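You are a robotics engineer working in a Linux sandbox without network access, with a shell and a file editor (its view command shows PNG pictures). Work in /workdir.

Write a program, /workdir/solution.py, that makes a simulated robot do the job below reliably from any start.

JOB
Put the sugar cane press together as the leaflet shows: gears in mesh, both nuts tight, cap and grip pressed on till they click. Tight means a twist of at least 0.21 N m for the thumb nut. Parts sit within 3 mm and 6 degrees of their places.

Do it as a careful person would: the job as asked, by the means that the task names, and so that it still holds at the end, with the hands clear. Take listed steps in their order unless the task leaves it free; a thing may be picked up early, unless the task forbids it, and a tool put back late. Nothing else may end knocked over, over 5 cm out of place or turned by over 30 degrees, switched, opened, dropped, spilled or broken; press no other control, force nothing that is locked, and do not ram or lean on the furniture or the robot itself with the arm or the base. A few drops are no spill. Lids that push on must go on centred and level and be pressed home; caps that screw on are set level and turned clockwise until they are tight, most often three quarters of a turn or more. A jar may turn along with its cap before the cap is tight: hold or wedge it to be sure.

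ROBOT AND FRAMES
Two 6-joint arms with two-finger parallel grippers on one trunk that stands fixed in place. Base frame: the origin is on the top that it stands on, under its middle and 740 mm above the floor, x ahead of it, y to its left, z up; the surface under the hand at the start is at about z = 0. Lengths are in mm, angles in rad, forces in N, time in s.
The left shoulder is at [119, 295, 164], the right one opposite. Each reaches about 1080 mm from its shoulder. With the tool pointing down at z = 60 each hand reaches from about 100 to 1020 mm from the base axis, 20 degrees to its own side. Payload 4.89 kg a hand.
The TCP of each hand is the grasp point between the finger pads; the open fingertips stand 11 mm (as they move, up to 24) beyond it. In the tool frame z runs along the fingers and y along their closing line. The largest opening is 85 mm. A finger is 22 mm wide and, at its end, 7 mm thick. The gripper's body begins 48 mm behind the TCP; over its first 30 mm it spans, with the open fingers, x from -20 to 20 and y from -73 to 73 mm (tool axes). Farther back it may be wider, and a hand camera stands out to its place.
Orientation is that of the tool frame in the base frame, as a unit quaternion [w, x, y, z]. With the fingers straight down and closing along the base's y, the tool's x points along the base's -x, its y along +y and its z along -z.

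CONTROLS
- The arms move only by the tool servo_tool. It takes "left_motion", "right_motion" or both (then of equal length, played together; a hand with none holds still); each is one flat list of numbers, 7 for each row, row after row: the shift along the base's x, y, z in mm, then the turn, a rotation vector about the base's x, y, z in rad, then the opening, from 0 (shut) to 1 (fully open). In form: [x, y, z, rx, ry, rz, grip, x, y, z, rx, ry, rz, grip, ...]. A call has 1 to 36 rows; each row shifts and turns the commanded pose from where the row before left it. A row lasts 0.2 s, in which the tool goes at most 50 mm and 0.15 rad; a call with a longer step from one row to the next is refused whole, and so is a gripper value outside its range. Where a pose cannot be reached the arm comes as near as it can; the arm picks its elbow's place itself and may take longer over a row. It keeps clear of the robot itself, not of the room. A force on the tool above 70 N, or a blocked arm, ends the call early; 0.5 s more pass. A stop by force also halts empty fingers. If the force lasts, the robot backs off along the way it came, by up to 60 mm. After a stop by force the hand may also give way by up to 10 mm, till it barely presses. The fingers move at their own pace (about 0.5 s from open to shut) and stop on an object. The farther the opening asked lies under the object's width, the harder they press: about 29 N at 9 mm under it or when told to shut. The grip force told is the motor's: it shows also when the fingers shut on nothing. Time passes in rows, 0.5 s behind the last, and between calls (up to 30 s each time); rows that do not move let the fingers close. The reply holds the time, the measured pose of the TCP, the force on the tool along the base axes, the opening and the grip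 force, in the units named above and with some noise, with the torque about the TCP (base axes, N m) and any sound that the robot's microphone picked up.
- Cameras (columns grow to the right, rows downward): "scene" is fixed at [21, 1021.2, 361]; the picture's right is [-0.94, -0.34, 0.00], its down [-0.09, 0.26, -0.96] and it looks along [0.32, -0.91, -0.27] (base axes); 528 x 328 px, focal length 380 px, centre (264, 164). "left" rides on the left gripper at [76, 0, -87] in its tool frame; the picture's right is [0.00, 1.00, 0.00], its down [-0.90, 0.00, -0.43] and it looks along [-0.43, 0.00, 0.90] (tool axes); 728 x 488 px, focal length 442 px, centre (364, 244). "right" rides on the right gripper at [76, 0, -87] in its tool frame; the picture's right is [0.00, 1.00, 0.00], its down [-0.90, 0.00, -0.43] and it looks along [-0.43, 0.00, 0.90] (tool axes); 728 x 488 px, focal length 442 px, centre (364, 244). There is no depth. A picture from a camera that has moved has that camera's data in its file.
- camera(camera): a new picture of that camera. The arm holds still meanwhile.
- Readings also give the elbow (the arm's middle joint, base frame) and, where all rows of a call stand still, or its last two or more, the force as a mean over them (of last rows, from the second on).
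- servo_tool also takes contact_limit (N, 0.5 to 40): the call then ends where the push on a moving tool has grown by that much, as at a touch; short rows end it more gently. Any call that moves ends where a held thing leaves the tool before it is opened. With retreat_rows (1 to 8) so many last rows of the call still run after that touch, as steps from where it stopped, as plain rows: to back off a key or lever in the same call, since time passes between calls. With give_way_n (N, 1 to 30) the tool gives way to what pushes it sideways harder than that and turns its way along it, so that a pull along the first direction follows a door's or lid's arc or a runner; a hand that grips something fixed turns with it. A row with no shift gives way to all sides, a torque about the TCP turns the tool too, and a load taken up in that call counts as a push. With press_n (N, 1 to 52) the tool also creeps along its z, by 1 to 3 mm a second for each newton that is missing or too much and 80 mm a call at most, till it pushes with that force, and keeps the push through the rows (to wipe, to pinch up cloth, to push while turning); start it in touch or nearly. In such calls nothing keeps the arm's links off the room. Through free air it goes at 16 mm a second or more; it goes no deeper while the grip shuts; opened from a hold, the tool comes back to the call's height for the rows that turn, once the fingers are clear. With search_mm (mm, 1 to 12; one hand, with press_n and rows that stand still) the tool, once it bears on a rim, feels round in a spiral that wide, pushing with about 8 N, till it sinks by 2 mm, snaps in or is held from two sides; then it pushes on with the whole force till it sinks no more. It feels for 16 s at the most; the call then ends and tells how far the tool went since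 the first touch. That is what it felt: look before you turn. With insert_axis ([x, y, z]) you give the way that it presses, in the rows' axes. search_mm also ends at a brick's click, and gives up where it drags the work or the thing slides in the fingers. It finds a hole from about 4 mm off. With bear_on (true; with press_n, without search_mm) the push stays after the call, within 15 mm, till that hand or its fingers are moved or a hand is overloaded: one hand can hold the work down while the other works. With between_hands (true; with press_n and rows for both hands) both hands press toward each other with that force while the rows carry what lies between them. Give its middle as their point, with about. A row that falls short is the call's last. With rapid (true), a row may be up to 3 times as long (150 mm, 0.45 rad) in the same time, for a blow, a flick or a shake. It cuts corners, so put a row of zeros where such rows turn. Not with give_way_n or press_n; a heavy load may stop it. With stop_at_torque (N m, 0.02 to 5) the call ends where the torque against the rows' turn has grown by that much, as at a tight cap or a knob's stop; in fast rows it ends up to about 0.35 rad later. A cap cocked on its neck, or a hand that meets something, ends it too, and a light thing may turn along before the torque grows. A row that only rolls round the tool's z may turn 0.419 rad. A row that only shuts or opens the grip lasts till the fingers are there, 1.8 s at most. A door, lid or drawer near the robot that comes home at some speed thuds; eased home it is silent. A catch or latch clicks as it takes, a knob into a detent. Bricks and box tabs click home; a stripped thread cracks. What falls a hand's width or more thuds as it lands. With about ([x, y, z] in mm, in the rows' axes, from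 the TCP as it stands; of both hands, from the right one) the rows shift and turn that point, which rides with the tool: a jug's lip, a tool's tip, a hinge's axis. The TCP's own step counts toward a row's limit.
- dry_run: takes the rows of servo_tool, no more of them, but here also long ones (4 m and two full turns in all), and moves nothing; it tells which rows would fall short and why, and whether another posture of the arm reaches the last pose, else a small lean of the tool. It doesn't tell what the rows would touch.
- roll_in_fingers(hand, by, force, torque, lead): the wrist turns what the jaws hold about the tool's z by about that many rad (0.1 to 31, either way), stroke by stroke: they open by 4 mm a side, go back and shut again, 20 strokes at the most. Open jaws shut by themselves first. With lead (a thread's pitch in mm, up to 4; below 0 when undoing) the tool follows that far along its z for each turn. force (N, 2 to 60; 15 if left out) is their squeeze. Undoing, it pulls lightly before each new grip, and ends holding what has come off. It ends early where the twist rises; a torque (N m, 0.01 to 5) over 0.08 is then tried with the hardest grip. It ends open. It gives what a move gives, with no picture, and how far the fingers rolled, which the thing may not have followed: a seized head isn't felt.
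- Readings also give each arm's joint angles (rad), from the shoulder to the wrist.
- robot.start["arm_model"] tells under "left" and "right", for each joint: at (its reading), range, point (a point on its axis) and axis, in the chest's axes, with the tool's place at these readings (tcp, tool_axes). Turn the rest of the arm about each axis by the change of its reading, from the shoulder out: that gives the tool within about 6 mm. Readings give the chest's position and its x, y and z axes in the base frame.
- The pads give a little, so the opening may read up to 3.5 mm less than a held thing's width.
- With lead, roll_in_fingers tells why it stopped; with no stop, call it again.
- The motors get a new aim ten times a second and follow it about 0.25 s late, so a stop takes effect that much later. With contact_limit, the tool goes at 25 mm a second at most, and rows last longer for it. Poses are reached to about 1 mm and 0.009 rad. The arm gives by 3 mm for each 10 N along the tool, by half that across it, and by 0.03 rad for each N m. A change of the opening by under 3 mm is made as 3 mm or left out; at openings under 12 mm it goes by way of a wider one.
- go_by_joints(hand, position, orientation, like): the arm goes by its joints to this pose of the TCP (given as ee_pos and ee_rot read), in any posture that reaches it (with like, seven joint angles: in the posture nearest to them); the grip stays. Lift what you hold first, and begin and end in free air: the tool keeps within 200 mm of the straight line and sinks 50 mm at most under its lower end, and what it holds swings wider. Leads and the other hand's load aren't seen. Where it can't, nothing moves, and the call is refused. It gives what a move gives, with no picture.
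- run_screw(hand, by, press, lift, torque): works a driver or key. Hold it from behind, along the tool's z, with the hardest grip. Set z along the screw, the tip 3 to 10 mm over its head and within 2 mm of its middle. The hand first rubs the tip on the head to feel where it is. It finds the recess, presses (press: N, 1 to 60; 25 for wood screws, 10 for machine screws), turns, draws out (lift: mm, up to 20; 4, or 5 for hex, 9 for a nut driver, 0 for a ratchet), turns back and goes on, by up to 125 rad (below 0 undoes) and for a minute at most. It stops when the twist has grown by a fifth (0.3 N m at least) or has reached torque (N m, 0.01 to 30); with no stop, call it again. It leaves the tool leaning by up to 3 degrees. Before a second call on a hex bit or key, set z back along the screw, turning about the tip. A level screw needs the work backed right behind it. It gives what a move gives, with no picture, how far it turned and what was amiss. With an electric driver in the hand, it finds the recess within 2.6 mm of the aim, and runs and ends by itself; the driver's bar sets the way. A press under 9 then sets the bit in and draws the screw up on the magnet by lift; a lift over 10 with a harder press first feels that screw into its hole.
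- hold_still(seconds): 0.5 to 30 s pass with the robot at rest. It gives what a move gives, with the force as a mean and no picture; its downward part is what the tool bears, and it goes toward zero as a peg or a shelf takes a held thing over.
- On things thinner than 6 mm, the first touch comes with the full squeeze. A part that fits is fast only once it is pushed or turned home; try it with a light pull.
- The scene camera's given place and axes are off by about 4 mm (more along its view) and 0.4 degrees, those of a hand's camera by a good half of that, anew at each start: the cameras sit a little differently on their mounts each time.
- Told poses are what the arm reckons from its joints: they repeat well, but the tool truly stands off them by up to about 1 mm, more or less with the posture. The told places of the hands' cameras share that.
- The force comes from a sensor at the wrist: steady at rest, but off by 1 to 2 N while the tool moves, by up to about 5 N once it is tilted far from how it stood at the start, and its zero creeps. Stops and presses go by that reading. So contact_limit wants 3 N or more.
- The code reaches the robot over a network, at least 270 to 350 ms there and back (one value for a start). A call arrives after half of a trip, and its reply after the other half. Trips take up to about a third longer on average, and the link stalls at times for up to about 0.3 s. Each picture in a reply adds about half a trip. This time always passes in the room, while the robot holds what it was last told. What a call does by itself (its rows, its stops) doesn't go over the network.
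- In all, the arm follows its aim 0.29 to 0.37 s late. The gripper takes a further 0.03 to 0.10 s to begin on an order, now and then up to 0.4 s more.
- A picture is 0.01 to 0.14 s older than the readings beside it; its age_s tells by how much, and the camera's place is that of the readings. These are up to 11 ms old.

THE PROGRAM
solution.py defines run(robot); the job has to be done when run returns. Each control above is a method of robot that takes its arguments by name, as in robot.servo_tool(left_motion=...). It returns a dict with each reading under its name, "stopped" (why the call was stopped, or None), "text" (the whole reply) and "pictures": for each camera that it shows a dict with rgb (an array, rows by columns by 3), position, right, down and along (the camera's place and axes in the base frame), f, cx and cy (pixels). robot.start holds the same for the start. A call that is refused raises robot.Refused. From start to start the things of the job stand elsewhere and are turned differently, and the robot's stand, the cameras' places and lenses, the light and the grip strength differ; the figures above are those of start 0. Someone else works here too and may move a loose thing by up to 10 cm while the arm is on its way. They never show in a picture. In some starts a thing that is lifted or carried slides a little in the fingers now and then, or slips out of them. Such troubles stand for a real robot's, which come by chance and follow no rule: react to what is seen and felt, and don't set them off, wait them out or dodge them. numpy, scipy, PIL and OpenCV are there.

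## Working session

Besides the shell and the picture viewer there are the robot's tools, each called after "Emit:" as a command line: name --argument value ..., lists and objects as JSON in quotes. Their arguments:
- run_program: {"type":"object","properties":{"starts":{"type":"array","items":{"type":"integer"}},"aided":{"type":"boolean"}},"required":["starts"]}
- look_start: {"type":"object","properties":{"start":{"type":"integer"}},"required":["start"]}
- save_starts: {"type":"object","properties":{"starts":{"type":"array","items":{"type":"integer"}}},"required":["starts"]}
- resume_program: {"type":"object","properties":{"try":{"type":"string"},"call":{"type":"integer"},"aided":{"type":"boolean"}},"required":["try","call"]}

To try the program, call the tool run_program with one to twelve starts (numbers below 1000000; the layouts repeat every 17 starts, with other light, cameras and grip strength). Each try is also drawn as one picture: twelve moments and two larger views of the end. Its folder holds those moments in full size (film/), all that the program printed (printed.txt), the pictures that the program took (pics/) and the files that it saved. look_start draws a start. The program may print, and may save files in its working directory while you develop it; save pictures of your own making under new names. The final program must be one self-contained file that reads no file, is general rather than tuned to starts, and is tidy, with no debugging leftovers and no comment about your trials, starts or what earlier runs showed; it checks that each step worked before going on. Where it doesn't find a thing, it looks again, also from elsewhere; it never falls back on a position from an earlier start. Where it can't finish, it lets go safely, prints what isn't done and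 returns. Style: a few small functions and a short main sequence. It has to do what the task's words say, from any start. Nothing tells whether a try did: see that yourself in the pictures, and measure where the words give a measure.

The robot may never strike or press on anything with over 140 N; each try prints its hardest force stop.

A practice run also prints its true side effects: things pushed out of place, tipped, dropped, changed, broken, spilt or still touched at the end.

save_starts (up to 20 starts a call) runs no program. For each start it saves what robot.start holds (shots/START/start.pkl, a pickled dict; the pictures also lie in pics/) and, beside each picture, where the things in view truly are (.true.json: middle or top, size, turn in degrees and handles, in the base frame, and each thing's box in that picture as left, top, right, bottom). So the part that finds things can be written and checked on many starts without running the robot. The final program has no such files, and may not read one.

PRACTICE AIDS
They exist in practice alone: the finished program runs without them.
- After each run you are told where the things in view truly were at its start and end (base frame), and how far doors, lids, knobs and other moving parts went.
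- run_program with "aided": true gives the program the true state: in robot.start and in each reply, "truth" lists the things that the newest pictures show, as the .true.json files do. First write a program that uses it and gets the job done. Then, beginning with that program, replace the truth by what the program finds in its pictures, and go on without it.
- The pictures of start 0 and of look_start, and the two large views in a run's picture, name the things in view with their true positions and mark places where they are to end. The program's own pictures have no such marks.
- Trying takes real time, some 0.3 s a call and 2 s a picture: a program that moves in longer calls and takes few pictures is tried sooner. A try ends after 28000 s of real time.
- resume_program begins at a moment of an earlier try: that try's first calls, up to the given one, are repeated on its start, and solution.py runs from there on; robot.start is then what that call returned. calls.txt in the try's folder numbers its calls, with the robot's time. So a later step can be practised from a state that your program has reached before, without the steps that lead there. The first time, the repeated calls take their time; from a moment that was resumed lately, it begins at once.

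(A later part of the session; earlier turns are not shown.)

Emit:
run_program --starts '[0,1,2,3,4,5,6,7]' --aided true

```text
start 0: the program ran to its end; ended at 1460 s after 620 calls; force stops 0; side effects: none; picture: runs/019_start0/film.png
truly, at the start (base frame, mm): juice pan middle [397.0, -205.0, 8.0], turned -117.0 degrees; side roller middle [638.0, 456.0, 23.0], turned 90.0 degrees; drive roller middle [436.0, 554.0, 67.0], turned -92.0 degrees; side roller middle [523.0, 553.0, 58.0], turned 20.0 degrees; spacer tube middle [404.0, 324.0, 52.0], turned -102.0 degrees; washer middle [427.0, 432.0, 18.0], turned -102.0 degrees; spacer tube middle [392.0, 266.0, 52.0], turned -102.0 degrees; washer middle [417.0, 383.0, 18.0], turned -102.0 degrees; top plate middle [564.0, -138.0, 5.0], turned -86.0 degrees; bronze bushing middle [470.0, 68.0, 7.0], turned 144.0 degrees; gear wheel middle [226.0, 527.0, 7.0], turned 0.0 degrees; bronze bushing middle [305.0, 155.0, 7.0], turned 64.0 degrees; gear wheel middle [181.0, 387.0, 7.0], turned 120.0 degrees; gear wheel middle [242.0, 143.0, 7.0], turned 91.0 degrees; thumb nut middle [276.0, 456.0, 7.0], turned -33.0 degrees; thumb nut middle [562.0, 192.0, 7.0], turned -62.0 degrees
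truly, at the end (base frame, mm): juice pan middle [364.0, 50.0, 38.0], turned -90.0 degrees; side roller middle [380.0, 2.0, 90.0], turned 12.0 degrees; drive roller middle [380.0, 50.0, 99.0], turned 164.0 degrees; side roller middle [380.0, 98.0, 90.0], turned -90.0 degrees; spacer tube middle [381.0, 168.0, 74.0], turned 153.0 degrees; washer middle [426.0, 432.0, 18.0], turned -102.0 degrees; spacer tube middle [380.0, -68.0, 74.0], turned -177.0 degrees; washer middle [416.0, 383.0, 18.0], turned -102.0 degrees; top plate middle [564.0, -138.0, 5.0], turned -86.0 degrees; bronze bushing middle [470.0, 68.0, 7.0], turned 144.0 degrees; gear wheel middle [226.0, 527.0, 7.0], turned 0.0 degrees; bronze bushing middle [305.0, 155.0, 7.0], turned 64.0 degrees; gear wheel middle [181.0, 387.0, 7.0], turned 120.0 degrees; gear wheel middle [242.0, 143.0, 7.0], turned 91.0 degrees; thumb nut middle [276.0, 456.0, 7.0], turned -33.0 degrees; thumb nut middle [562.0, 192.0, 7.0], turned -62.0 degrees

start 1: the program ran to its end; ended at 2383 s after 898 calls; force stops 0; side effects: none; picture: runs/019_start1/film.png
truly, at the start (base frame, mm): juice pan middle [372.0, -337.0, 8.0], turned 2.0 degrees; side roller middle [407.0, 462.0, 58.0], turned 68.0 degrees; drive roller middle [541.0, -191.0, 67.0], turned 145.0 degrees; side roller middle [578.0, 261.0, 58.0], turned 145.0 degrees; spacer tube middle [413.0, 269.0, 52.0], turned -87.0 degrees; spacer tube middle [416.0, 209.0, 52.0], turned -87.0 degrees; top plate middle [550.0, -395.0, 5.0], turned -82.0 degrees; bronze bushing middle [455.0, -253.0, 7.0], turned 133.0 degrees; bronze bushing middle [363.0, -252.0, 7.0], turned -85.0 degrees; bronze bushing middle [155.0, -338.0, 7.0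], turned -147.0 degrees; gear wheel middle [510.0, -77.0, 7.0], turned -97.0 degrees; press crank middle [201.0, -196.0, 20.0], turned 30.0 degrees; thumb nut middle [472.0, 76.0, 7.0], turned 131.0 degrees; thumb nut middle [456.0, -169.0, 7.0], turned 174.0 degrees; crank grip middle [359.0, -481.0, 13.0], turned 177.0 degrees; shaft cap middle [464.0, 28.0, 8.0], turned -166.0 degrees
truly, at the end (base frame, mm): juice pan middle [364.0, -50.0, 38.0], turned -90.0 degrees; side roller middle [380.0, -2.0, 90.0], turned -15.0 degrees; drive roller middle [380.0, -50.0, 99.0], turned -151.0 degrees; side roller middle [380.0, -98.0, 90.0], turned 46.0 degrees; spacer tube middle [380.0, 68.0, 74.0], turned -57.0 degrees; spacer tube middle [380.0, -168.0, 74.0], turned -116.0 degrees; top plate middle [379.0, -50.0, 124.0], turned 90.0 degrees; gear wheel middle [380.0, -49.0, 140.0], turned 30.0 degrees; gear wheel middle [380.0, -2.0, 140.0], turned 105.0 degrees; gear wheel middle [380.0, -98.0, 140.0], turned 165.0 degrees; press crank middle [381.0, -102.0, 168.0], turned -90.0 degrees; thumb nut middle [380.0, 68.0, 138.0], turned 58.0 degrees; thumb nut middle [380.0, -168.0, 138.0], turned -148.0 degrees; crank grip middle [359.0, -481.0, 13.0], turned 177.0 degrees; shaft cap middle [546.0, -398.0, 8.0], turned -47.0 degrees; leaflet middle [714.0, -50.0, 133.0], turned -90.0 degrees

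start 2: the program ran to its end; ended at 940 s after 387 calls; force stops 0; side effects: none; picture: runs/019_start2/film.png
truly, at the start (base frame, mm): juice pan middle [430.0, -351.0, 8.0], turned -113.0 degrees; side roller middle [680.0, 388.0, 58.0], turned -153.0 degrees; drive roller middle [142.0, 143.0, 67.0], turned 122.0 degrees; side roller middle [177.0, 63.0, 58.0], turned -94.0 degrees; spacer tube middle [341.0, 335.0, 52.0], turned -84.0 degrees; washer middle [330.0, 445.0, 18.0], turned -84.0 degrees; spacer tube middle [348.0, 276.0, 52.0], turned -84.0 degrees; washer middle [335.0, 395.0, 18.0], turned -84.0 degrees; top plate middle [567.0, -297.0, 5.0], turned -90.0 degrees; bronze bushing middle [285.0, -114.0, 7.0], turned 62.0 degrees; gear wheel middle [234.0, 208.0, 7.0], turned -100.0 degrees; bronze bushing middle [291.0, 8.0, 7.0], turned 1.0 degrees; gear wheel middle [559.0, 77.0, 7.0], turned -175.0 degrees; bronze bushing middle [485.0, 43.0, 7.0], turned 172.0 degrees; gear wheel middle [496.0, -51.0, 7.0], turned -41.0 degrees; press crank middle [102.0, -151.0, 20.0], turned -60.0 degrees
truly, at the end (base frame, mm): juice pan middle [364.0, 1.0, 38.0], turned -90.0 degrees; side roller middle [380.0, 48.0, 90.0], turned 162.0 degrees; drive roller middle [380.0, 0.0, 99.0], turned 107.0 degrees; side roller middle [380.0, -48.0, 90.0], turned -140.0 degrees; spacer tube middle [341.0, 336.0, 52.0], turned -85.0 degrees; washer middle [330.0, 445.0, 18.0], turned -84.0 degrees; spacer tube middle [362.0, 325.0, 18.0], turned -20.0 degrees; washer middle [335.0, 396.0, 18.0], turned -84.0 degrees; top plate middle [567.0, -297.0, 5.0], turned -90.0 degrees; bronze bushing middle [285.0, -114.0, 7.0], turned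 62.0 degrees; gear wheel middle [234.0, 208.0, 7.0], turned -100.0 degrees; bronze bushing middle [291.0, 8.0, 7.0], turned 1.0 degrees; gear wheel middle [559.0, 77.0, 7.0], turned -175.0 degrees; bronze bushing middle [485.0, 43.0, 7.0], turned 172.0 degrees; gear wheel middle [496.0, -51.0, 7.0], turned -41.0 degrees; press crank middle [102.0, -151.0, 20.0], turned -60.0 degrees

start 3: the program ran to its end; ended at 3213 s after 1258 calls; force stops 0; side effects: none; picture: runs/019_start3/film.png
truly, at the start (base frame, mm): juice pan middle [368.0, -462.0, 8.0], turned -92.0 degrees; side roller middle [554.0, -74.0, 58.0], turned 123.0 degrees; drive roller middle [584.0, 136.0, 67.0], turned 161.0 degrees; side roller middle [269.0, 172.0, 58.0], turned -29.0 degrees; spacer tube middle [400.0, 163.0, 52.0], turned -85.0 degrees; washer middle [391.0, 273.0, 18.0], turned -85.0 degrees; spacer tube middle [405.0, 103.0, 52.0], turned -85.0 degrees; washer middle [395.0, 223.0, 18.0], turned -85.0 degrees; top plate middle [540.0, -436.0, 5.0], turned -100.0 degrees; bronze bushing middle [238.0, -63.0, 7.0], turned -167.0 degrees; gear wheel middle [134.0, 298.0, 7.0], turned 67.0 degrees; bronze bushing middle [563.0, -256.0, 7.0], turned -162.0 degrees; gear wheel middle [308.0, 55.0, 7.0], turned 68.0 degrees; bronze bushing middle [443.0, -154.0, 7.0], turned -56.0 degrees; gear wheel middle [164.0, -109.0, 7.0], turned 105.0 degrees; press crank middle [180.0, -563.0, 20.0], turned 60.0 degrees
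truly, at the end (base frame, mm): juice pan middle [364.0, -150.0, 38.0], turned -90.0 degrees; side roller middle [380.0, -198.0, 90.0], turned 46.0 degrees; drive roller middle [380.0, -150.0, 99.0], turned 91.0 degrees; side roller middle [381.0, -102.0, 90.0], turned -75.0 degrees; spacer tube middle [380.0, -32.0, 74.0], turned -54.0 degrees; spacer tube middle [380.0, -268.0, 74.0], turned -117.0 degrees; top plate middle [380.0, -150.0, 124.0], turned 90.0 degrees; gear wheel middle [380.0, -150.0, 140.0], turned -30.0 degrees; gear wheel middle [380.0, -198.0, 140.0], turned -15.0 degrees; gear wheel middle [381.0, -103.0, 140.0], turned 105.0 degrees; thumb nut middle [380.0, -268.0, 138.0], turned 167.0 degrees; thumb nut middle [380.0, -32.0, 138.0], turned 45.0 degrees; crank grip middle [340.0, -646.0, 13.0], turned -178.0 degrees; shaft cap middle [523.0, -200.0, 8.0], turned 176.0 degrees; leaflet middle [710.0, -153.0, 133.0], turned -91.0 degrees

start 4: the program ran to its end; ended at 1289 s after 489 calls; force stops 7, the hardest at 106 N; side effects: cp board tipped; cp roller0 is still touched; picture: runs/019_start4/film.png
truly, at the start (base frame, mm): juice pan middle [230.0, -415.0, 8.0], turned -28.0 degrees; side roller middle [260.0, 384.0, 23.0], turned 75.0 degrees; drive roller middle [477.0, -98.0, 67.0], turned -49.0 degrees; side roller middle [521.0, 35.0, 58.0], turned -79.0 degrees; spacer tube middle [393.0, 284.0, 52.0], turned -95.0 degrees; spacer tube middle [389.0, 224.0, 52.0], turned -95.0 degrees; top plate middle [470.0, -316.0, 5.0], turned 105.0 degrees; bronze bushing middle [565.0, -193.0, 7.0], turned -173.0 degrees; gear wheel middle [500.0, 526.0, 7.0], turned -79.0 degrees; bronze bushing middle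 [510.0, -30.0, 7.0], turned 72.0 degrees; gear wheel middle [291.0, 299.0, 7.0], turned 180.0 degrees; bronze bushing middle [348.0, -227.0, 7.0], turned 42.0 degrees; gear wheel middle [134.0, 249.0, 7.0], turned -31.0 degrees; press crank middle [259.0, -292.0, 20.0], turned -178.0 degrees; thumb nut middle [486.0, 152.0, 7.0], turned 169.0 degrees; crank grip middle [615.0, -433.0, 13.0], turned -39.0 degrees
truly, at the end (base frame, mm): juice pan middle [364.0, 0.0, 38.0], turned -90.0 degrees; side roller middle [371.0, 153.0, 111.0], turned -126.0 degrees; drive roller middle [380.0, 0.0, 99.0], turned -18.0 degrees; side roller middle [380.0, 48.0, 90.0], turned -79.0 degrees; spacer tube middle [346.0, 260.0, 18.0], turned -102.0 degrees; spacer tube middle [331.0, 202.0, 17.0], turned -102.0 degrees; top plate middle [470.0, -316.0, 5.0], turned 105.0 degrees; bronze bushing middle [565.0, -193.0, 7.0], turned -173.0 degrees; bronze bushing middle [510.0, -30.0, 7.0], turned 72.0 degrees; gear wheel middle [290.0, 299.0, 7.0], turned 178.0 degrees; bronze bushing middle [348.0, -227.0, 7.0], turned 42.0 degrees; gear wheel middle [134.0, 249.0, 7.0], turned -31.0 degrees; press crank middle [259.0, -292.0, 20.0], turned -178.0 degrees; crank grip middle [615.0, -433.0, 13.0], turned -39.0 degrees; shaft cap middle [375.0, -360.0, 8.0], turned 30.0 degrees; parts board middle [389.0, 276.0, 26.0], turned -102.0 degrees

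start 5: the program ran to its end; ended at 814 s after 340 calls; force stops 0; side effects: none; picture: runs/019_start5/film.png
truly, at the start (base frame, mm): juice pan middle [329.0, -405.0, 8.0], turned -79.0 degrees; side roller middle [268.0, 274.0, 58.0], turned -87.0 degrees; drive roller middle [579.0, 253.0, 67.0], turned 62.0 degrees; side roller middle [545.0, -19.0, 58.0], turned 150.0 degrees; spacer tube middle [363.0, 180.0, 52.0], turned -101.0 degrees; washer middle [384.0, 288.0, 18.0], turned -101.0 degrees; spacer tube middle [351.0, 121.0, 52.0], turned -101.0 degrees; washer middle [375.0, 239.0, 18.0], turned -101.0 degrees; top plate middle [582.0, -509.0, 5.0], turned 61.0 degrees; bronze bushing middle [448.0, -71.0, 7.0], turned -113.0 degrees; gear wheel middle [235.0, 365.0, 7.0], turned 159.0 degrees; bronze bushing middle [306.0, 38.0, 7.0], turned -99.0 degrees; bronze bushing middle [555.0, -225.0, 7.0], turned 20.0 degrees; gear wheel middle [611.0, 155.0, 7.0], turned 137.0 degrees; press crank middle [292.0, -207.0, 20.0], turned 83.0 degrees; thumb nut middle [231.0, 211.0, 7.0], turned 48.0 degrees
truly, at the end (base frame, mm): juice pan middle [364.0, -100.0, 38.0], turned -90.0 degrees; side roller middle [380.0, -148.0, 90.0], turned -163.0 degrees; drive roller middle [380.0, -100.0, 99.0], turned -12.0 degrees; side roller middle [380.0, -52.0, 90.0], turned 150.0 degrees; spacer tube middle [380.0, 18.0, 74.0], turned -57.0 degrees; washer middle [384.0, 288.0, 18.0], turned -101.0 degrees; spacer tube middle [380.0, -219.0, 74.0], turned -117.0 degrees; washer middle [374.0, 239.0, 18.0], turned -101.0 degrees; top plate middle [380.0, -100.0, 124.0], turned 90.0 degrees; bronze bushing middle [448.0, -71.0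, 7.0], turned -113.0 degrees; gear wheel middle [235.0, 365.0, 7.0], turned 159.0 degrees; bronze bushing middle [439.0, -402.0, 7.0], turned 171.0 degrees; bronze bushing middle [380.0, -52.0, 126.0], turned 92.0 degrees; gear wheel middle [611.0, 155.0, 7.0], turned 137.0 degrees; press crank middle [292.0, -207.0, 20.0], turned 83.0 degrees; thumb nut middle [231.0, 211.0, 7.0], turned 48.0 degrees

start 6: the program ran to its end; ended at 2419 s after 937 calls; force stops 0; side effects: none; picture: runs/019_start6/film.png
truly, at the start (base frame, mm): juice pan middle [388.0, -390.0, 8.0], turned -84.0 degrees; side roller middle [528.0, -76.0, 58.0], turned -87.0 degrees; drive roller middle [579.0, 313.0, 67.0], turned 100.0 degrees; side roller middle [539.0, 6.0, 58.0], turned -19.0 degrees; spacer tube middle [390.0, 239.0, 52.0], turned -96.0 degrees; spacer tube middle [384.0, 179.0, 52.0], turned -96.0 degrees; top plate middle [578.0, -412.0, 5.0], turned 62.0 degrees; bronze bushing middle [272.0, 28.0, 7.0], turned 151.0 degrees; gear wheel middle [276.0, 443.0, 7.0], turned 51.0 degrees; bronze bushing middle [266.0, -467.0, 7.0], turned -8.0 degrees; gear wheel middle [287.0, 329.0, 7.0], turned 176.0 degrees; gear wheel middle [298.0, 100.0, 7.0], turned 86.0 degrees; press crank middle [270.0, -60.0, 20.0], turned 20.0 degrees; thumb nut middle [165.0, 97.0, 7.0], turned -27.0 degrees; thumb nut middle [462.0, -129.0, 7.0], turned -66.0 degrees; crank grip middle [247.0, -132.0, 13.0], turned -16.0 degrees
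truly, at the end (base frame, mm): juice pan middle [364.0, -50.0, 38.0], turned -90.0 degrees; side roller middle [380.0, -3.0, 90.0], turned -62.0 degrees; drive roller middle [380.0, -50.0, 99.0], turned 27.0 degrees; side roller middle [380.0, -98.0, 90.0], turned -51.0 degrees; spacer tube middle [380.0, 68.0, 74.0], turned -66.0 degrees; spacer tube middle [380.0, -168.0, 74.0], turned -124.0 degrees; top plate middle [380.0, -50.0, 124.0], turned 90.0 degrees; gear wheel middle [380.0, -98.0, 140.0], turned -59.0 degrees; gear wheel middle [380.0, -50.0, 140.0], turned 78.0 degrees; gear wheel middle [380.0, -2.0, 140.0], turned 178.0 degrees; press crank middle [379.0, -102.0, 168.0], turned -91.0 degrees; thumb nut middle [380.0, 68.0, 138.0], turned -103.0 degrees; thumb nut middle [380.0, -168.0, 138.0], turned -95.0 degrees; crank grip middle [247.0, -132.0, 13.0], turned -16.0 degrees; shaft cap middle [380.0, -50.0, 166.0], turned -152.0 degrees; roller holder middle [500.0, 270.0, 10.0], turned -90.0 degrees

start 7: the program ran to its end; ended at 948 s after 426 calls; force stops 0; side effects: none; picture: runs/019_start7/film.png
truly, at the start (base frame, mm): juice pan middle [413.0, -364.0, 8.0], turned -84.0 degrees; side roller middle [701.0, 268.0, 58.0], turned -55.0 degrees; drive roller middle [155.0, 62.0, 67.0], turned -51.0 degrees; side roller middle [601.0, 307.0, 58.0], turned -116.0 degrees; spacer tube middle [403.0, 239.0, 52.0], turned -77.0 degrees; washer middle [377.0, 346.0, 18.0], turned -77.0 degrees; spacer tube middle [417.0, 181.0, 52.0], turned -77.0 degrees; washer middle [389.0, 297.0, 18.0], turned -77.0 degrees; top plate middle [526.0, -332.0, 5.0], turned -87.0 degrees; bronze bushing middle [545.0,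 -5.0, 7.0], turned 150.0 degrees; gear wheel middle [434.0, 487.0, 7.0], turned -35.0 degrees; bronze bushing middle [212.0, -149.0, 7.0], turned -66.0 degrees; gear wheel middle [229.0, 344.0, 7.0], turned -49.0 degrees; bronze bushing middle [501.0, -160.0, 7.0], turned 178.0 degrees; gear wheel middle [493.0, 96.0, 7.0], turned 171.0 degrees; press crank middle [270.0, -51.0, 20.0], turned 129.0 degrees
truly, at the end (base frame, mm): juice pan middle [363.0, -50.0, 38.0], turned -90.0 degrees; side roller middle [380.0, -98.0, 90.0], turned 50.0 degrees; drive roller middle [380.0, -50.0, 99.0], turned -82.0 degrees; side roller middle [380.0, -2.0, 90.0], turned -161.0 degrees; spacer tube middle [380.0, 68.0, 74.0], turned -61.0 degrees; top plate middle [380.0, -50.0, 124.0], turned 90.0 degrees; gear wheel middle [434.0, 487.0, 7.0], turned -35.0 degrees; gear wheel middle [229.0, 344.0, 7.0], turned -49.0 degrees; gear wheel middle [493.0, 96.0, 7.0], turned 171.0 degrees; press crank middle [270.0, -51.0, 20.0], turned 129.0 degrees; thumb nut middle [432.0, 45.0, 7.0], turned -92.0 degrees; thumb nut middle [514.0, -145.0, 7.0], turned 99.0 degrees; crank grip middle [174.0, -274.0, 13.0], turned -78.0 degrees; leaflet middle [705.0, 4.0, 133.0], turned -92.0 degrees
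```

```bash
cd /workdir; sed -n '1p;10p;20p;40p;80p' /tmp/mon.txt; for s in 0 1 2 3 4 5 6 7; do echo "=== $s"; grep -h "^STEP\|TROUBLE\|Error\|Refused" runs/019_start$s/log.txt | awk '/^STEP/{last=$0; next} {if(last!=p){print last; p=last}; print "    " substr($0,1,170)}' | uniq -c | cut -c5-; done
```

```text
=== 0
  1 STEP 0 pan 0
  1     TROUBLE pan: the pan has slipped out of the fingers
  1 STEP 1 side roller -48
  1     TROUBLE side roller: the side roller has slipped out of the fingers
  1 STEP 3 side roller 48
  1     TROUBLE side roller: the left hand did not get where it was sent (stopped in row 18 (left hand): the arm was blocked (hand on something outside); the commanded pose is no
  1 STEP 6 plate 0
  7     TROUBLE plate: there is no room to take the plate
=== 1
  1 STEP 6 plate 0
  1     TROUBLE plate: the plate has slipped out of the fingers
  1     TROUBLE plate: the plate does not go down to its seat
  1 STEP 8 bushing 0.0
  1     TROUBLE bushing: the fingers missed the bushing
  1 STEP 9 bushing 48.0
  1     TROUBLE bushing: the fingers missed the bushing
  1 STEP 18 cap 0
  7     TROUBLE cap: the left hand did not get where it was sent (out of reach)
=== 2
  1 STEP 4 spacer -118.0
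  1     TROUBLE spacer: no spacer was found
  1     TROUBLE spacer: the spacer has slipped out of the fingers
  1     TROUBLE spacer: the spacer is not where it was
  1     TROUBLE spacer: there is no room to take the spacer
  1     TROUBLE spacer: the spacer is not where it was
  2     TROUBLE spacer: there is no room to take the spacer
=== 3
  1 STEP 1 side roller -48
  1     TROUBLE side roller: the side roller has slipped out of the fingers
  1 STEP 6 plate 0
  1     TROUBLE plate: the left hand did not get where it was sent (out of reach)
  1     TROUBLE plate: the plate is not where it was
  1 STEP 9 bushing 48.0
  3     TROUBLE bushing: the bushing does not go down to its seat
  1 STEP 12 nut -118.0
  1     TROUBLE nut: the left hand did not get where it was sent (out of reach)
  1     TROUBLE nut: the nut has slipped out of the fingers
  1 STEP 13 nut 118.0
  1     TROUBLE nut: the nut has slipped
  1     TROUBLE nut: the nut has slipped out of the fingers
  1 STEP 17 crank 0
  1     TROUBLE crank: the crank has slipped out of the fingers
  1     TROUBLE crank: no crank was found
  1     TROUBLE crank: the crank is not where it was
  4     TROUBLE crank: no crank was found
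=== 4
  1 STEP 3 side roller 48
  1     TROUBLE side roller: the left hand did not get where it was sent (stopped in row 21 (left hand): the force on the tool passed its limit at 106 N (the readings are from af
  1     TROUBLE side roller: the left hand did not get where it was sent (stopped in row 21 (left hand): the force on the tool passed its limit at 97 N (the readings are from aft
  1     TROUBLE side roller: the left hand did not get where it was sent (stopped in row 21 (left hand): the force on the tool passed its limit at 76 N (the readings are from aft
  2     TROUBLE side roller: the left hand did not get where it was sent (stopped in row 21 (left hand): the force on the tool passed its limit at 77 N (the readings are from aft
  1     TROUBLE side roller: the left hand did not get where it was sent (stopped in row 21 (left hand): the force on the tool passed its limit at 78 N (the readings are from aft
  1     TROUBLE side roller: the left hand did not get where it was sent (stopped in row 21 (left hand): the force on the tool passed its limit at 77 N (the readings are from aft
=== 5
  1 STEP 3 side roller 48
  1     TROUBLE side roller: the side roller is not where it was
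  1 STEP 8 bushing 0.0
  7     TROUBLE bushing: the left hand did not get where it was sent (out of reach)
=== 6
  1 STEP 17 crank 0
  1     TROUBLE crank: the crank has slipped out of the fingers
  1 STEP 19 grip 105.0
  7     TROUBLE grip: there is no room to take the grip
=== 7
  1 STEP 12 nut -118.0
  7     TROUBLE nut: the left hand did not get where it was sent (out of reach)
```

```bash
cd /workdir; cat > dev/lg.sh <<'E'
#!/bin/bash
# lg.sh run fromstep tostep [width]
awk -v a="STEP $2 " -v b="STEP $(( $3 + 1 )) " 'index($0,a)==1{on=1} index($0,b)==1{on=0} on' /workdir/runs/$1/log.txt | grep -v "dry_run\|stock\|== state\|align\[" | sed 's/ M=\[[^]]*\]//; s/servo_tool //; s/{.contact_limit.: \([0-9]*\)}/cl\1/; s/; the commanded pose is now the measured one//; s/ | \[\]$//; s/  */ /g; s/ tilt 0.0//; s/ tilt 0$//' | cut -c1-${4:-200}
E
chmod +x dev/lg.sh; grep -h "left the tool" runs/019*/log.txt | sed 's/ F=.*open/ open/; s/; the commanded.*measured one//' | cut -c1-220; dev/lg.sh 019_start4 3 3 330 | head -20
```

```text
   #74 t=192.9 servo_tool right {} pos=[424.2, -187.0, 188.1] open=0.0 | stopped in row 5 (right hand): the held thing left the tool']
   #148 t=361.5 servo_tool left {} pos=[534.5, 428.7, 330.0] open=0.0 | stopped in row 9 (left hand): the held thing left the tool']
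   #223 t=544.8 servo_tool right {} pos=[468.8, -150.3, 220.0] open=0.0 | stopped in row 20 (right hand): the held thing left the tool']
   #194 t=472.8 servo_tool left {} pos=[346.6, 276.2, 266.1] open=0.0 | stopped in row 5 (left hand): the held thing left the tool']
   #91 t=242.3 servo_tool left {} pos=[268.3, 171.4, 271.9] open=0.0 | stopped in row 4 (left hand): the held thing left the tool']
   #764 t=1922.9 servo_tool right {} pos=[484.7, -399.5, 197.9] open=0.0 | stopped in row 5 (right hand): the held thing left the tool']
   #840 t=2119.9 servo_tool right {} pos=[491.7, -404.0, 46.6] open=0.0 | stopped in row 1 (right hand): the held thing left the tool']
   #1035 t=2704.2 servo_tool right {} pos=[169.6, -610.7, 270.0] open=0.0 | stopped in row 7 (right hand): the held thing left the tool']
   #601 t=1704.4 servo_tool right {} pos=[379.7, -64.8, 216.1] open=0.0 | stopped in row 20 (right hand): the held thing left the tool']
STEP 3 side roller 48
 plan: none []
 #146 t=372.8 right {} pos=[520.7, -429.4, 430.2] F=[0.1, -0.2, -0.6] open=30.0 | | ['left_mean force=[-0.39, 0.0, 0.11]', 'right_mean force=[0.01, -0.56, -0.47]', "right joints allow a turn about the tool's z of=[3.316, -2.618]"]
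 #147 plan left side roller mid [261.21 383.36 22.78] yaw -14.9 tilt 90.0 from [330.75 -0.21 34.65 -0.48 0.13 -2.73] room [23.89 30. 65.28] to [ 235.93 -155.28 63.41] [-0.43 0.75 -0. ] room [30. 30. 67.79]
 #148 t=378.0 left {} pos=[519.9, 430.0, 429.6] F=[-0.2, 0.3, -0.1] open=59.9 | | ['left_mean force=[-0.41, 0.01, 0.18]', 'right_mean force=[0.12, 0.05, -0.43]', "left joints allow a turn about the tool's z of=[2.618, -3.316]"]
 #150 t=383.8 left {} pos=[265.8, 381.7, 92.1] F=[-0.8, 1.4, 0.8] open=59.9 | | ["left joints allow a turn about the tool's z of=[4.189, -1.745]"]
 #152 t=388.2 left {} pos=[267.0, 381.7, 91.6] F=[-0.3, 0.4, 0.6] open=59.9 | | ["left joints allow a turn about the tool's z of=[5.76, -0.175]"]
 #153 locate[pick] side roller mid [260.56 383.67 22.26] yaw -14.9 tilt 90.0 moved [-0.65 0.31 -0.52] clear 0.40 true [260.0, 384.0, 23.0] yaw 75.0 tilt 90
 #154 t=390.6 left {} pos=[266.3, 382.9, 91.5] F=[-0.7, 0.7, 0.6] open=59.9 | | ["left joints allow a turn about the tool's z of=[5.76, -0.175]"]
 #155 t=394.0 left cl8 pos=[265.5, 381.2, 34.2] F=[-0.3, 0.8, 0.3] open=59.9 | | ["left joints allow a turn about the tool's z of=[5.76, -0.175]"]
 #156 t=395.4 left cl8 pos=[266.1, 383.2, 34.2] F=[-0.8, 0.9, 0.7] open=59.9 | | ["left joints allow a turn about the tool's z of=[5.76, -0.349]"]
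 #157 t=396.7 left cl8 pos=[265.7, 382.1, 34.2] F=[-0.9, 1.0, 0.5] open=59.9 | | ["left joints allow a turn about the tool's z of=[5.76, -0.175]"]
 #158 t=398.5 left {} pos=[265.8, 382.0, 34.4] F=[0.6, 0.3, 4.7] open=44.8 | | ['left_mean force=[0.28, 0.03, 2.53]', 'right_mean force=[0.18, 0.02, -0.42]', "left joints allow a turn about the tool's z of=[5.76, -0.175]"]
 #159 t=406.6 left {} pos=[382.6, 141.4, 120.8] F=[0.4, 5.7, -1.9] open=44.8 | stopped in row 21 (left hand): the force on the tool passed its limit at 106 N (the readings are from after the stop) | ["left joints allow a turn about the tool's z of=[4.189, -1.745]", 'heard=thud', 'stops so far=1, the hardest at 106 N', 'stopped i
TROUBLE side roller: the left hand did not get where it was sent (stopped in row 21 (left hand): the force on the tool passed its limit at 106 N (the readings are from after the stop))
 #160 t=413.3 left {} pos=[265.4, 381.6, 49.1] F=[-0.7, 0.7, -2.9] open=44.8 | | ["left joints allow a turn about the tool's z of=[5.76, -0.175]", 'stops so far=1, the hardest at 106 N']
 #161 t=415.0 left cl4 pos=[266.6, 382.6, 39.4] F=[-0.6, 0.7, -2.7] open=44.8 | touch | ["left joints allow a turn about the tool's z of=[5.76, -0.175]", 'stops so far=1, the hardest at 106 N', "stopped in row 2 (left hand)=the force on the tool changed by as much as was asked; the commanded pose now lies on the row's line, as f
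 #162 t=416.6 left {} pos=[266.6, 382.6, 39.4] F=[-0.9, 1.2, 0.6] open=60.3 | | ['left_mean force=[-0.84, 0.86, 0.18]', 'right_mean force=[0.04, 0.05, -0.37]', "left joints allow a turn about the tool's z of=[5.76, -0.175]", 'stops so far=1, the hardest at 106 N']
 #163 t=419.9 left cl10 pos=[266.1, 382.1, 93.8] F=[-0.7, 0.8, 0.2] open=60.3 | | ["left joints allow a turn about the tool's z of=[5.76, -0.175]", 'stops so far=1, the hardest at 106 N']
 #164 t=421.4 left {} pos=[266.2, 382.1, 93.7] F=[-0.8, 0.8, 0.1] open=85.1 | | ['left_mean force=[-0.65, 0.82, 0.03]', 'right_mean force=[0.04, 0.05, -0.36]', "left joints allow a turn about the tool's z of=[5.76, -0.175]", 'stops so far=1, the hardest at 106 N']
```

View /workdir/runs/019_start4/film.png

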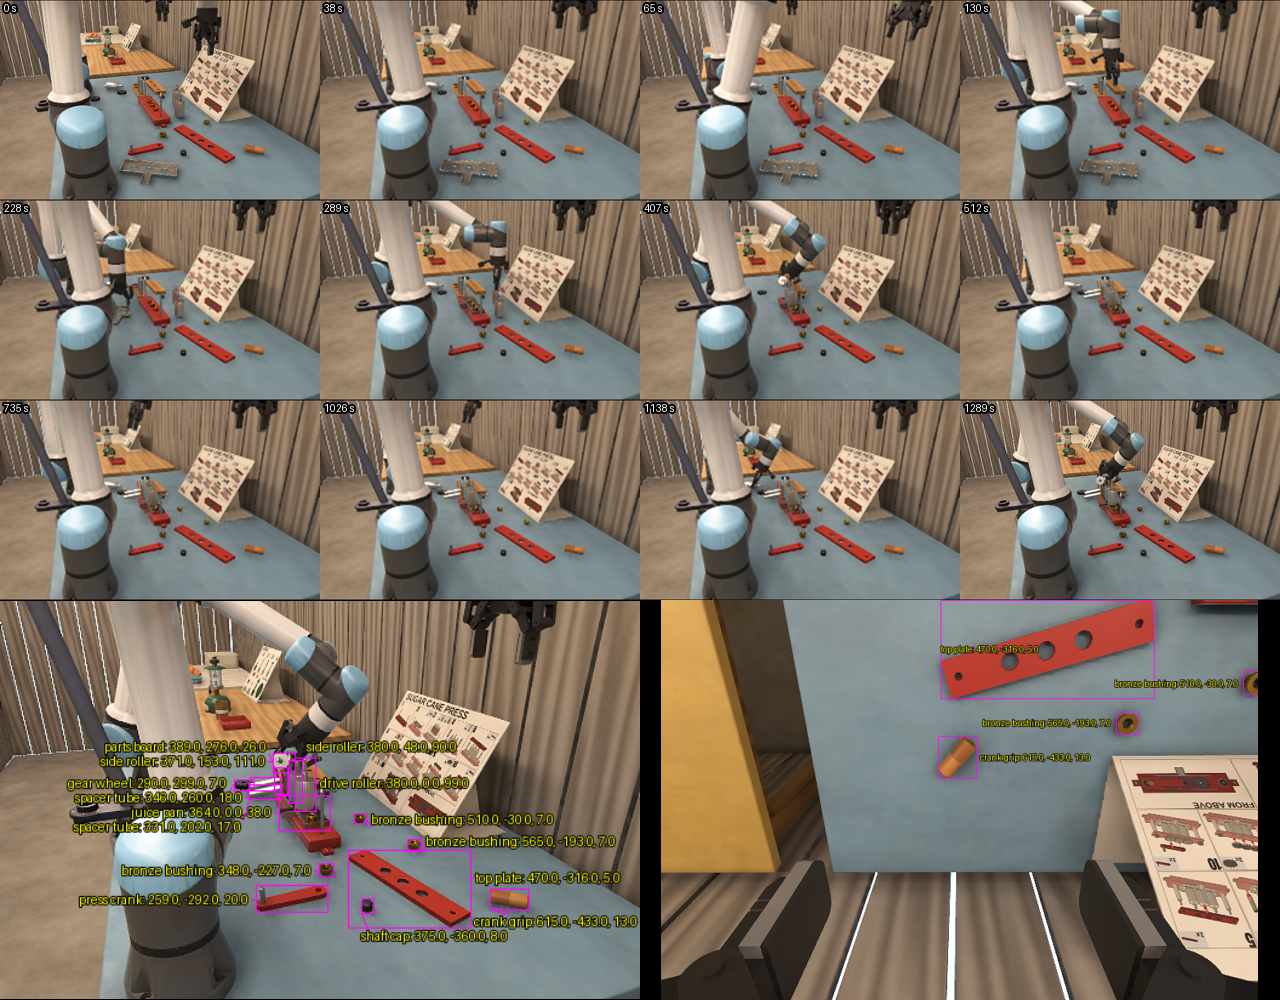

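```bash
cd /workdir; cat > dev/lg.py <<'E'
#!/usr/bin/env python3
"""lg.py run from to [width] [drop-regex]"""
import sys,re,ast
run,a,b=sys.argv[1],int(sys.argv[2]),int(sys.argv[3]); W=int(sys.argv[4]) if len(sys.argv)>4 else 190; drop=sys.argv[5] if len(sys.argv)>5 else 'dry_run|stock|== state|align\\['
on=a<0
for l in open(f'/workdir/runs/{run}/log.txt'):
    l=l.rstrip()
    m=re.match(r'STEP (\d+)',l)
    if m: on=a<=int(m[1])<=b
    if not on or re.search(drop,l): continue
    m=re.match(r'\s+#(\d+) t=(\S+) (\w+) (\w+) (\{.*?\}) pos=(\[.*?\]) F=(\[.*?\]) M=(\[.*?\]) open=(\S+) \| (.*?) \| (\[.*\])$',l)
    if m:
        ex=[e for e in ast.literal_eval(m[11]) if not re.match('(left|right)_mean|(left|right) joints allow|stops so far|stopped in',e)]
        o=ast.literal_eval(m[5]); cl=o.pop('contact_limit',None); o.pop('hand',None)
        if not(ex or m[10].strip() or o): continue
        l=f"  #{m[1]} {m[4][0]} {o or ''} {'cl%g'%cl if cl else ''} {m[6]} F{m[7]} o{m[9]} {m[10].replace('; the commanded pose is now the measured one','')} {ex or ''}"
    l=re.sub(' +',' ',l).replace(' tilt 0.0','').replace('[ ','[').replace(' ]',']')
    print(l[:W])
E
chmod +x dev/lg.py; rm dev/lg.sh; dev/lg.py 019_start0 0 6 230 | head -75
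```

```text
STEP 0 pan 0
 #58 plan right pan mid [396.2 -205.64 7.25] yaw -116.5 from [431.9 0.57 21.76 0. 0. -0.85] room [30. 30. 81.44] to [380.07 78.76 51.85] [-0. 0. -0.8] room [16.53 28.14 57.83]
 #64 locate[pick] pan mid [396.98 -205.57 7.22] yaw -116.6 moved [0.78 0.06 -0.03] clear 0.62 true [397.0, -205.0, 8.0] yaw -117.0 tilt 0
 #74 r [424.2, -187.0, 188.1] F[1.0, -0.3, 0.0] o0.0 stopped in row 5 (right hand): the held thing left the tool 
TROUBLE pan: the pan has slipped out of the fingers
 #111 plan right pan mid [406.69 -193.88 7.25] yaw -118.6 from [447.08 0.58 21.76 0. 0. -0.8] room [30. 30. 76.07] to [380.07 78.76 51.85] [-0. 0. -0.8] room [16.53 28.14 57.83]
 #117 locate[pick] pan mid [407.18 -193.77 7.12] yaw -118.6 moved [0.49 0.12 -0.13] clear 0.61 true [407.0, -194.0, 8.0] yaw -119.0 tilt 0
 still 0.69 sunk 0.70 by -0.4 shifted 0.70 [-0.28 0. 0.05] [-0. -0.34 0.]
 entered (0, 0, 0) 8.1
 #132 r cl7 [380.8, 79.3, 52.2] F[-0.4, -0.1, 0.9] o58.1 touch 
 above seat [0.91 0.49 0.21]
 #135 locate[install] pan mid [365.16 50.42 37.24] yaw -89.7 moved [1.47 0.67 -0.11] clear 0.80 true [364.0, 50.0, 38.0] yaw -90.0 tilt 0
STEP 1 side roller -48
 #137 plan left side roller mid [523.36 553.15 58.] yaw 0.0 from [481.99 0.28 111.51 0. 0. 0.04] room [30. 30. 98.19] to [380.01 97.87 143.76] [0. -0. 0.04] room [30. 30. 116.43]
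 #143 locate[pick] side roller mid [522.38 552.67 59.01] yaw 24.7 moved [-0.98 -0.48 1.01] clear 0.46 true [523.0, 553.0, 58.0] yaw 20.0 tilt 0
 #148 l [534.5, 428.7, 330.0] F[0.2, 0.2, 0.1] o0.0 stopped in row 9 (left hand): the held thing left the tool ['heard=thud']
TROUBLE side roller: the side roller has slipped out of the fingers
 plan: none []
 #185 plan left side roller mid [551.67 585.08 22.78] yaw 82.5 tilt 90.0 from [618.62 0.59 32.47 -0.09 -0.7 -0.48] room [30. 30. 126.79] to [390.16 -226.61 66.25] [0.35 -0.61 0.13] room [30. 30. 41.99]
 #191 locate[pick] side roller mid [551.34 585.96 21.69] yaw 82.3 tilt 90.0 moved [-0.34 0.88 -1.08] clear 0.46 true [551.0, 585.0, 23.0] yaw -8.0 tilt 90
 still 0.46 sunk 0.54 by 0.8 shifted 0.54 [-1.79 0. 2.38] [-0. -0.48 -0.]
 #203 l cl4 [390.9, -226.7, 67.4] F[-0.3, 1.5, -2.0] o45.2 touch 
 #207 plan right side roller mid [395. -235. 58.] yaw -60.0 from [382.55 0.5 111.51 0. 0. -0.12] room [30. 30. 138.] to [380.05 97.76 143.61] [0. 0. 0.01] room [30. 30. 116.35]
 #213 locate[pick] side roller mid [395.57 -234.66 58.08] yaw -61.6 moved [0.57 0.34 0.08] clear 0.42 true [396.0, -234.0, 58.0] yaw -121.0 tilt 0
 still 0.45 sunk 0.45 by -0.4 shifted 0.47 [-0.84 -0. -0.91] [-0. -1.7 -0.]
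 entered (0, 0, 0) 7.5
 #222 r cl7 [380.1, 97.9, 144.0] F[0.5, -0.4, -2.6] o14.1 touch 
 above seat [0.14 0.49 0.48]
 #225 locate[install] side roller mid [380.63 98.44 89.41] yaw -28.3 moved [0.57 0.68 -0.68] clear 0.46 true [380.0, 98.0, 90.0] yaw -90.0 tilt 0
STEP 2 drive roller 0
 #227 plan left drive roller mid [436.56 554.29 67.] yaw 0.0 from [399.66 0.34 111.51 0. 0. -0.1] room [30. 30. 138.] to [379.93 49.87 143.76] [0. -0. 0.47] room [16.48 29.91 105.3]
 #233 locate[pick] drive roller mid [436.08 553.88 68.59] yaw -37.9 moved [-0.48 -0.4 1.59] clear 0.43 true [436.0, 554.0, 67.0] yaw -92.0 tilt 0
 still 0.41 sunk 0.44 by 1.2 shifted 0.55 [-1.15 0.01 0.66] [0. -1.51 -0.]
 entered (0, 0, 0) 8.3
 #247 l cl7 [379.7, 50.3, 145.7] F[0.0, -0.1, -2.1] o14.1 touch 
 above seat [0.05 0.28 0.67]
 #250 locate[install] drive roller mid [379.76 49.65 99.23] yaw -135.9 moved [-0.18 -0.22 -0.01] clear 0.55 true [380.0, 50.0, 99.0] yaw 164.0 tilt 0
STEP 3 side roller 48
 plan: none []
 #251 plan left side roller mid [638.45 455.07 22.78] yaw -0.1 tilt 90.0 from [758.51 0.05 32.47 -0.71 0. 0.16] room [30. 30. 127.09] to [255.16 -61.61 66.25] [0.35 -0.61 0.13] room [30. 30. 73.13]
 #254 l [635.6, 398.9, 215.9] F[-1.1, -0.9, -0.1] o59.3 stopped in row 18 (left hand): the arm was blocked (hand on something outside) ['the left wrist leant on something, up to 40 N=', 'hardest press of base, trunk or arm so far=
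TROUBLE side roller: the left hand did not get where it was sent (stopped in row 18 (left hand): the arm was blocked (hand on something outside); the commanded pose is now the measured one)
 #255 l [635.9, 398.9, 215.4] F[-1.0, -1.1, 0.3] o85.1 ['hardest press of base, trunk or arm so far=36 N']
 #256 l [450.2, 329.6, 395.3] F[0.2, 0.4, 0.2] o85.1 ['hardest press of base, trunk or arm so far=36 N']
 #258 l [300.1, 290.5, 394.8] F[0.3, 0.2, 0.3] o85.1 ['hardest press of base, trunk or arm so far=36 N']
 #260 l [290.2, 300.2, 230.3] F[-1.0, -0.9, -0.1] o85.1 ['hardest press of base, trunk or arm so far=36 N']
 #262 l [260.1, 70.0, 230.0] F[-1.6, -1.2, -0.6] o85.1 ['hardest press of base, trunk or arm so far=36 N']
 #264 l [300.1, 60.1, 395.1] F[-0.7, -0.3, 0.2] o85.1 ['hardest press of base, trunk or arm so far=36 N']
 #266 l [449.8, 60.2, 394.5] F[-0.7, 0.3, 0.1] o85.1 ['hardest press of base, trunk or arm so far=36 N']
 #268 l [604.9, 99.6, 395.1] F[-0.1, 0.1, 0.2] o85.1 ['hardest press of base, trunk or arm so far=36 N']
 #270 l [605.3, 379.9, 395.0] F[-0.4, -0.3, 0.1] o85.1 ['hardest press of base, trunk or arm so far=36 N']
 #272 l [519.5, 430.2, 430.0] F[0.4, 0.6, 0.4] o85.1 ['hardest press of base, trunk or arm so far=36 N']
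 #273 r [520.3, -430.0, 429.0] F[-0.1, 0.5, 0.1] o84.7 ['hardest press of base, trunk or arm so far=36 N']
 #274 r [450.0, -329.7, 395.0] F[0.4, -0.1, 0.1] o84.7 ['hardest press of base, trunk or arm so far=36 N']
 #276 r [299.9, -290.1, 395.0] F[0.5, -0.3, -0.3] o84.7 ['hardest press of base, trunk or arm so far=36 N']
 #278 r [289.8, -300.1, 230.2] F[0.8, -0.3, -1.2] o84.7 ['hardest press of base, trunk or arm so far=36 N']
 #280 r [260.5, -69.5, 230.1] F[0.7, -0.7, -0.7] o84.7 ['hardest press of base, trunk or arm so far=36 N']
 #282 r [299.9, -60.2, 395.0] F[0.0, -0.5, 0.1] o84.7 ['hardest press of base, trunk or arm so far=36 N']
 #284 r [450.2, -60.2, 394.7] F[0.4, -0.3, -0.1] o84.7 ['hardest press of base, trunk or arm so far=36 N']
 #286 r [604.3, -100.1, 395.5] F[0.0, 0.2, 0.4] o84.7 ['hardest press of base, trunk or arm so far=36 N']
 #288 r [605.6, -380.4, 394.5] F[0.1, -0.2, 0.0] o84.7 ['hardest press of base, trunk or arm so far=36 N']
 plan: none []
 #290 r [519.9, -428.7, 429.9] F[0.4, 0.1, 0.3] o84.7 ['hardest press of base, trunk or arm so far=36 N']
 #306 plan left side roller mid [638.48 455.14 22.78] yaw -0.3 tilt 90.0 from [705.62 0.05 34.65 -0.5 0. 0.21] room [30. 30. 130.74] to [254.07 -59.72 63.41] [0.43 -0.75 0.11] room [30. 26.94 79.1]
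 #307 l [519.8, 430.0, 429.6] F[0.9, 0.5, 0.6] o59.3 ['hardest press of base, trunk or arm so far=36 N']
 #309 l [644.3, 455.2, 92.4] F[-0.4, -0.2, 0.3] o59.3 ['hardest press of base, trunk or arm so far=36 N']
 #311 l [643.6, 455.2, 92.4] F[-0.3, 0.4, 0.4] o59.3 ['hardest press of base, trunk or arm so far=36 N']
 #312 locate[pick] side roller mid [638.01 455.27 23.36] yaw -0.7 tilt 90.0 moved [-0.46 0.13 0.58] clear 0.40 true [638.0, 456.0, 23.0] yaw 90.0 tilt 90
 #313 l [643.8, 455.3, 92.3] F[-0.1, 0.1, 0.5] o59.3 ['hardest press of base, trunk or arm so far=36 N']
 #314 l cl8 [643.9, 455.1, 34.9] F[-0.5, 0.0, 0.2] o59.3 ['hardest press of base, trunk or arm so far=36 N']
 #315 l cl8 [642.3, 455.5, 35.0] F[-0.1, 0.3, 0.4] o59.3 ['hardest press of base, trunk or arm so far=36 N']
 #316 l cl8 [644.0, 455.1, 35.0] F[0.0, -0.2, 0.2] o59.3 ['hardest press of base, trunk or arm so far=36 N']
 #317 l cl8 [644.0, 454.9, 35.1] F[-0.2, -0.2, -0.1] o59.3 ['hardest press of base, trunk or arm so far=36 N']
 #318 l cl8 [642.7, 455.7, 36.2] F[-0.3, -0.6, 0.3] o59.3 ['hardest press of base, trunk or arm so far=36 N']
 #319 l cl8 [643.3, 454.5, 34.9] F[-0.1, -0.2, 0.1] o59.3 ['hardest press of base, trunk or arm so far=36 N']Traceback (most recent call last):
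  File "/workdir/dev/lg.py", line 18, in <module>
    print(l[:W])
    ~~~~~^^^^^^^
BrokenPipeError: [Errno 32] Broken pipe
```

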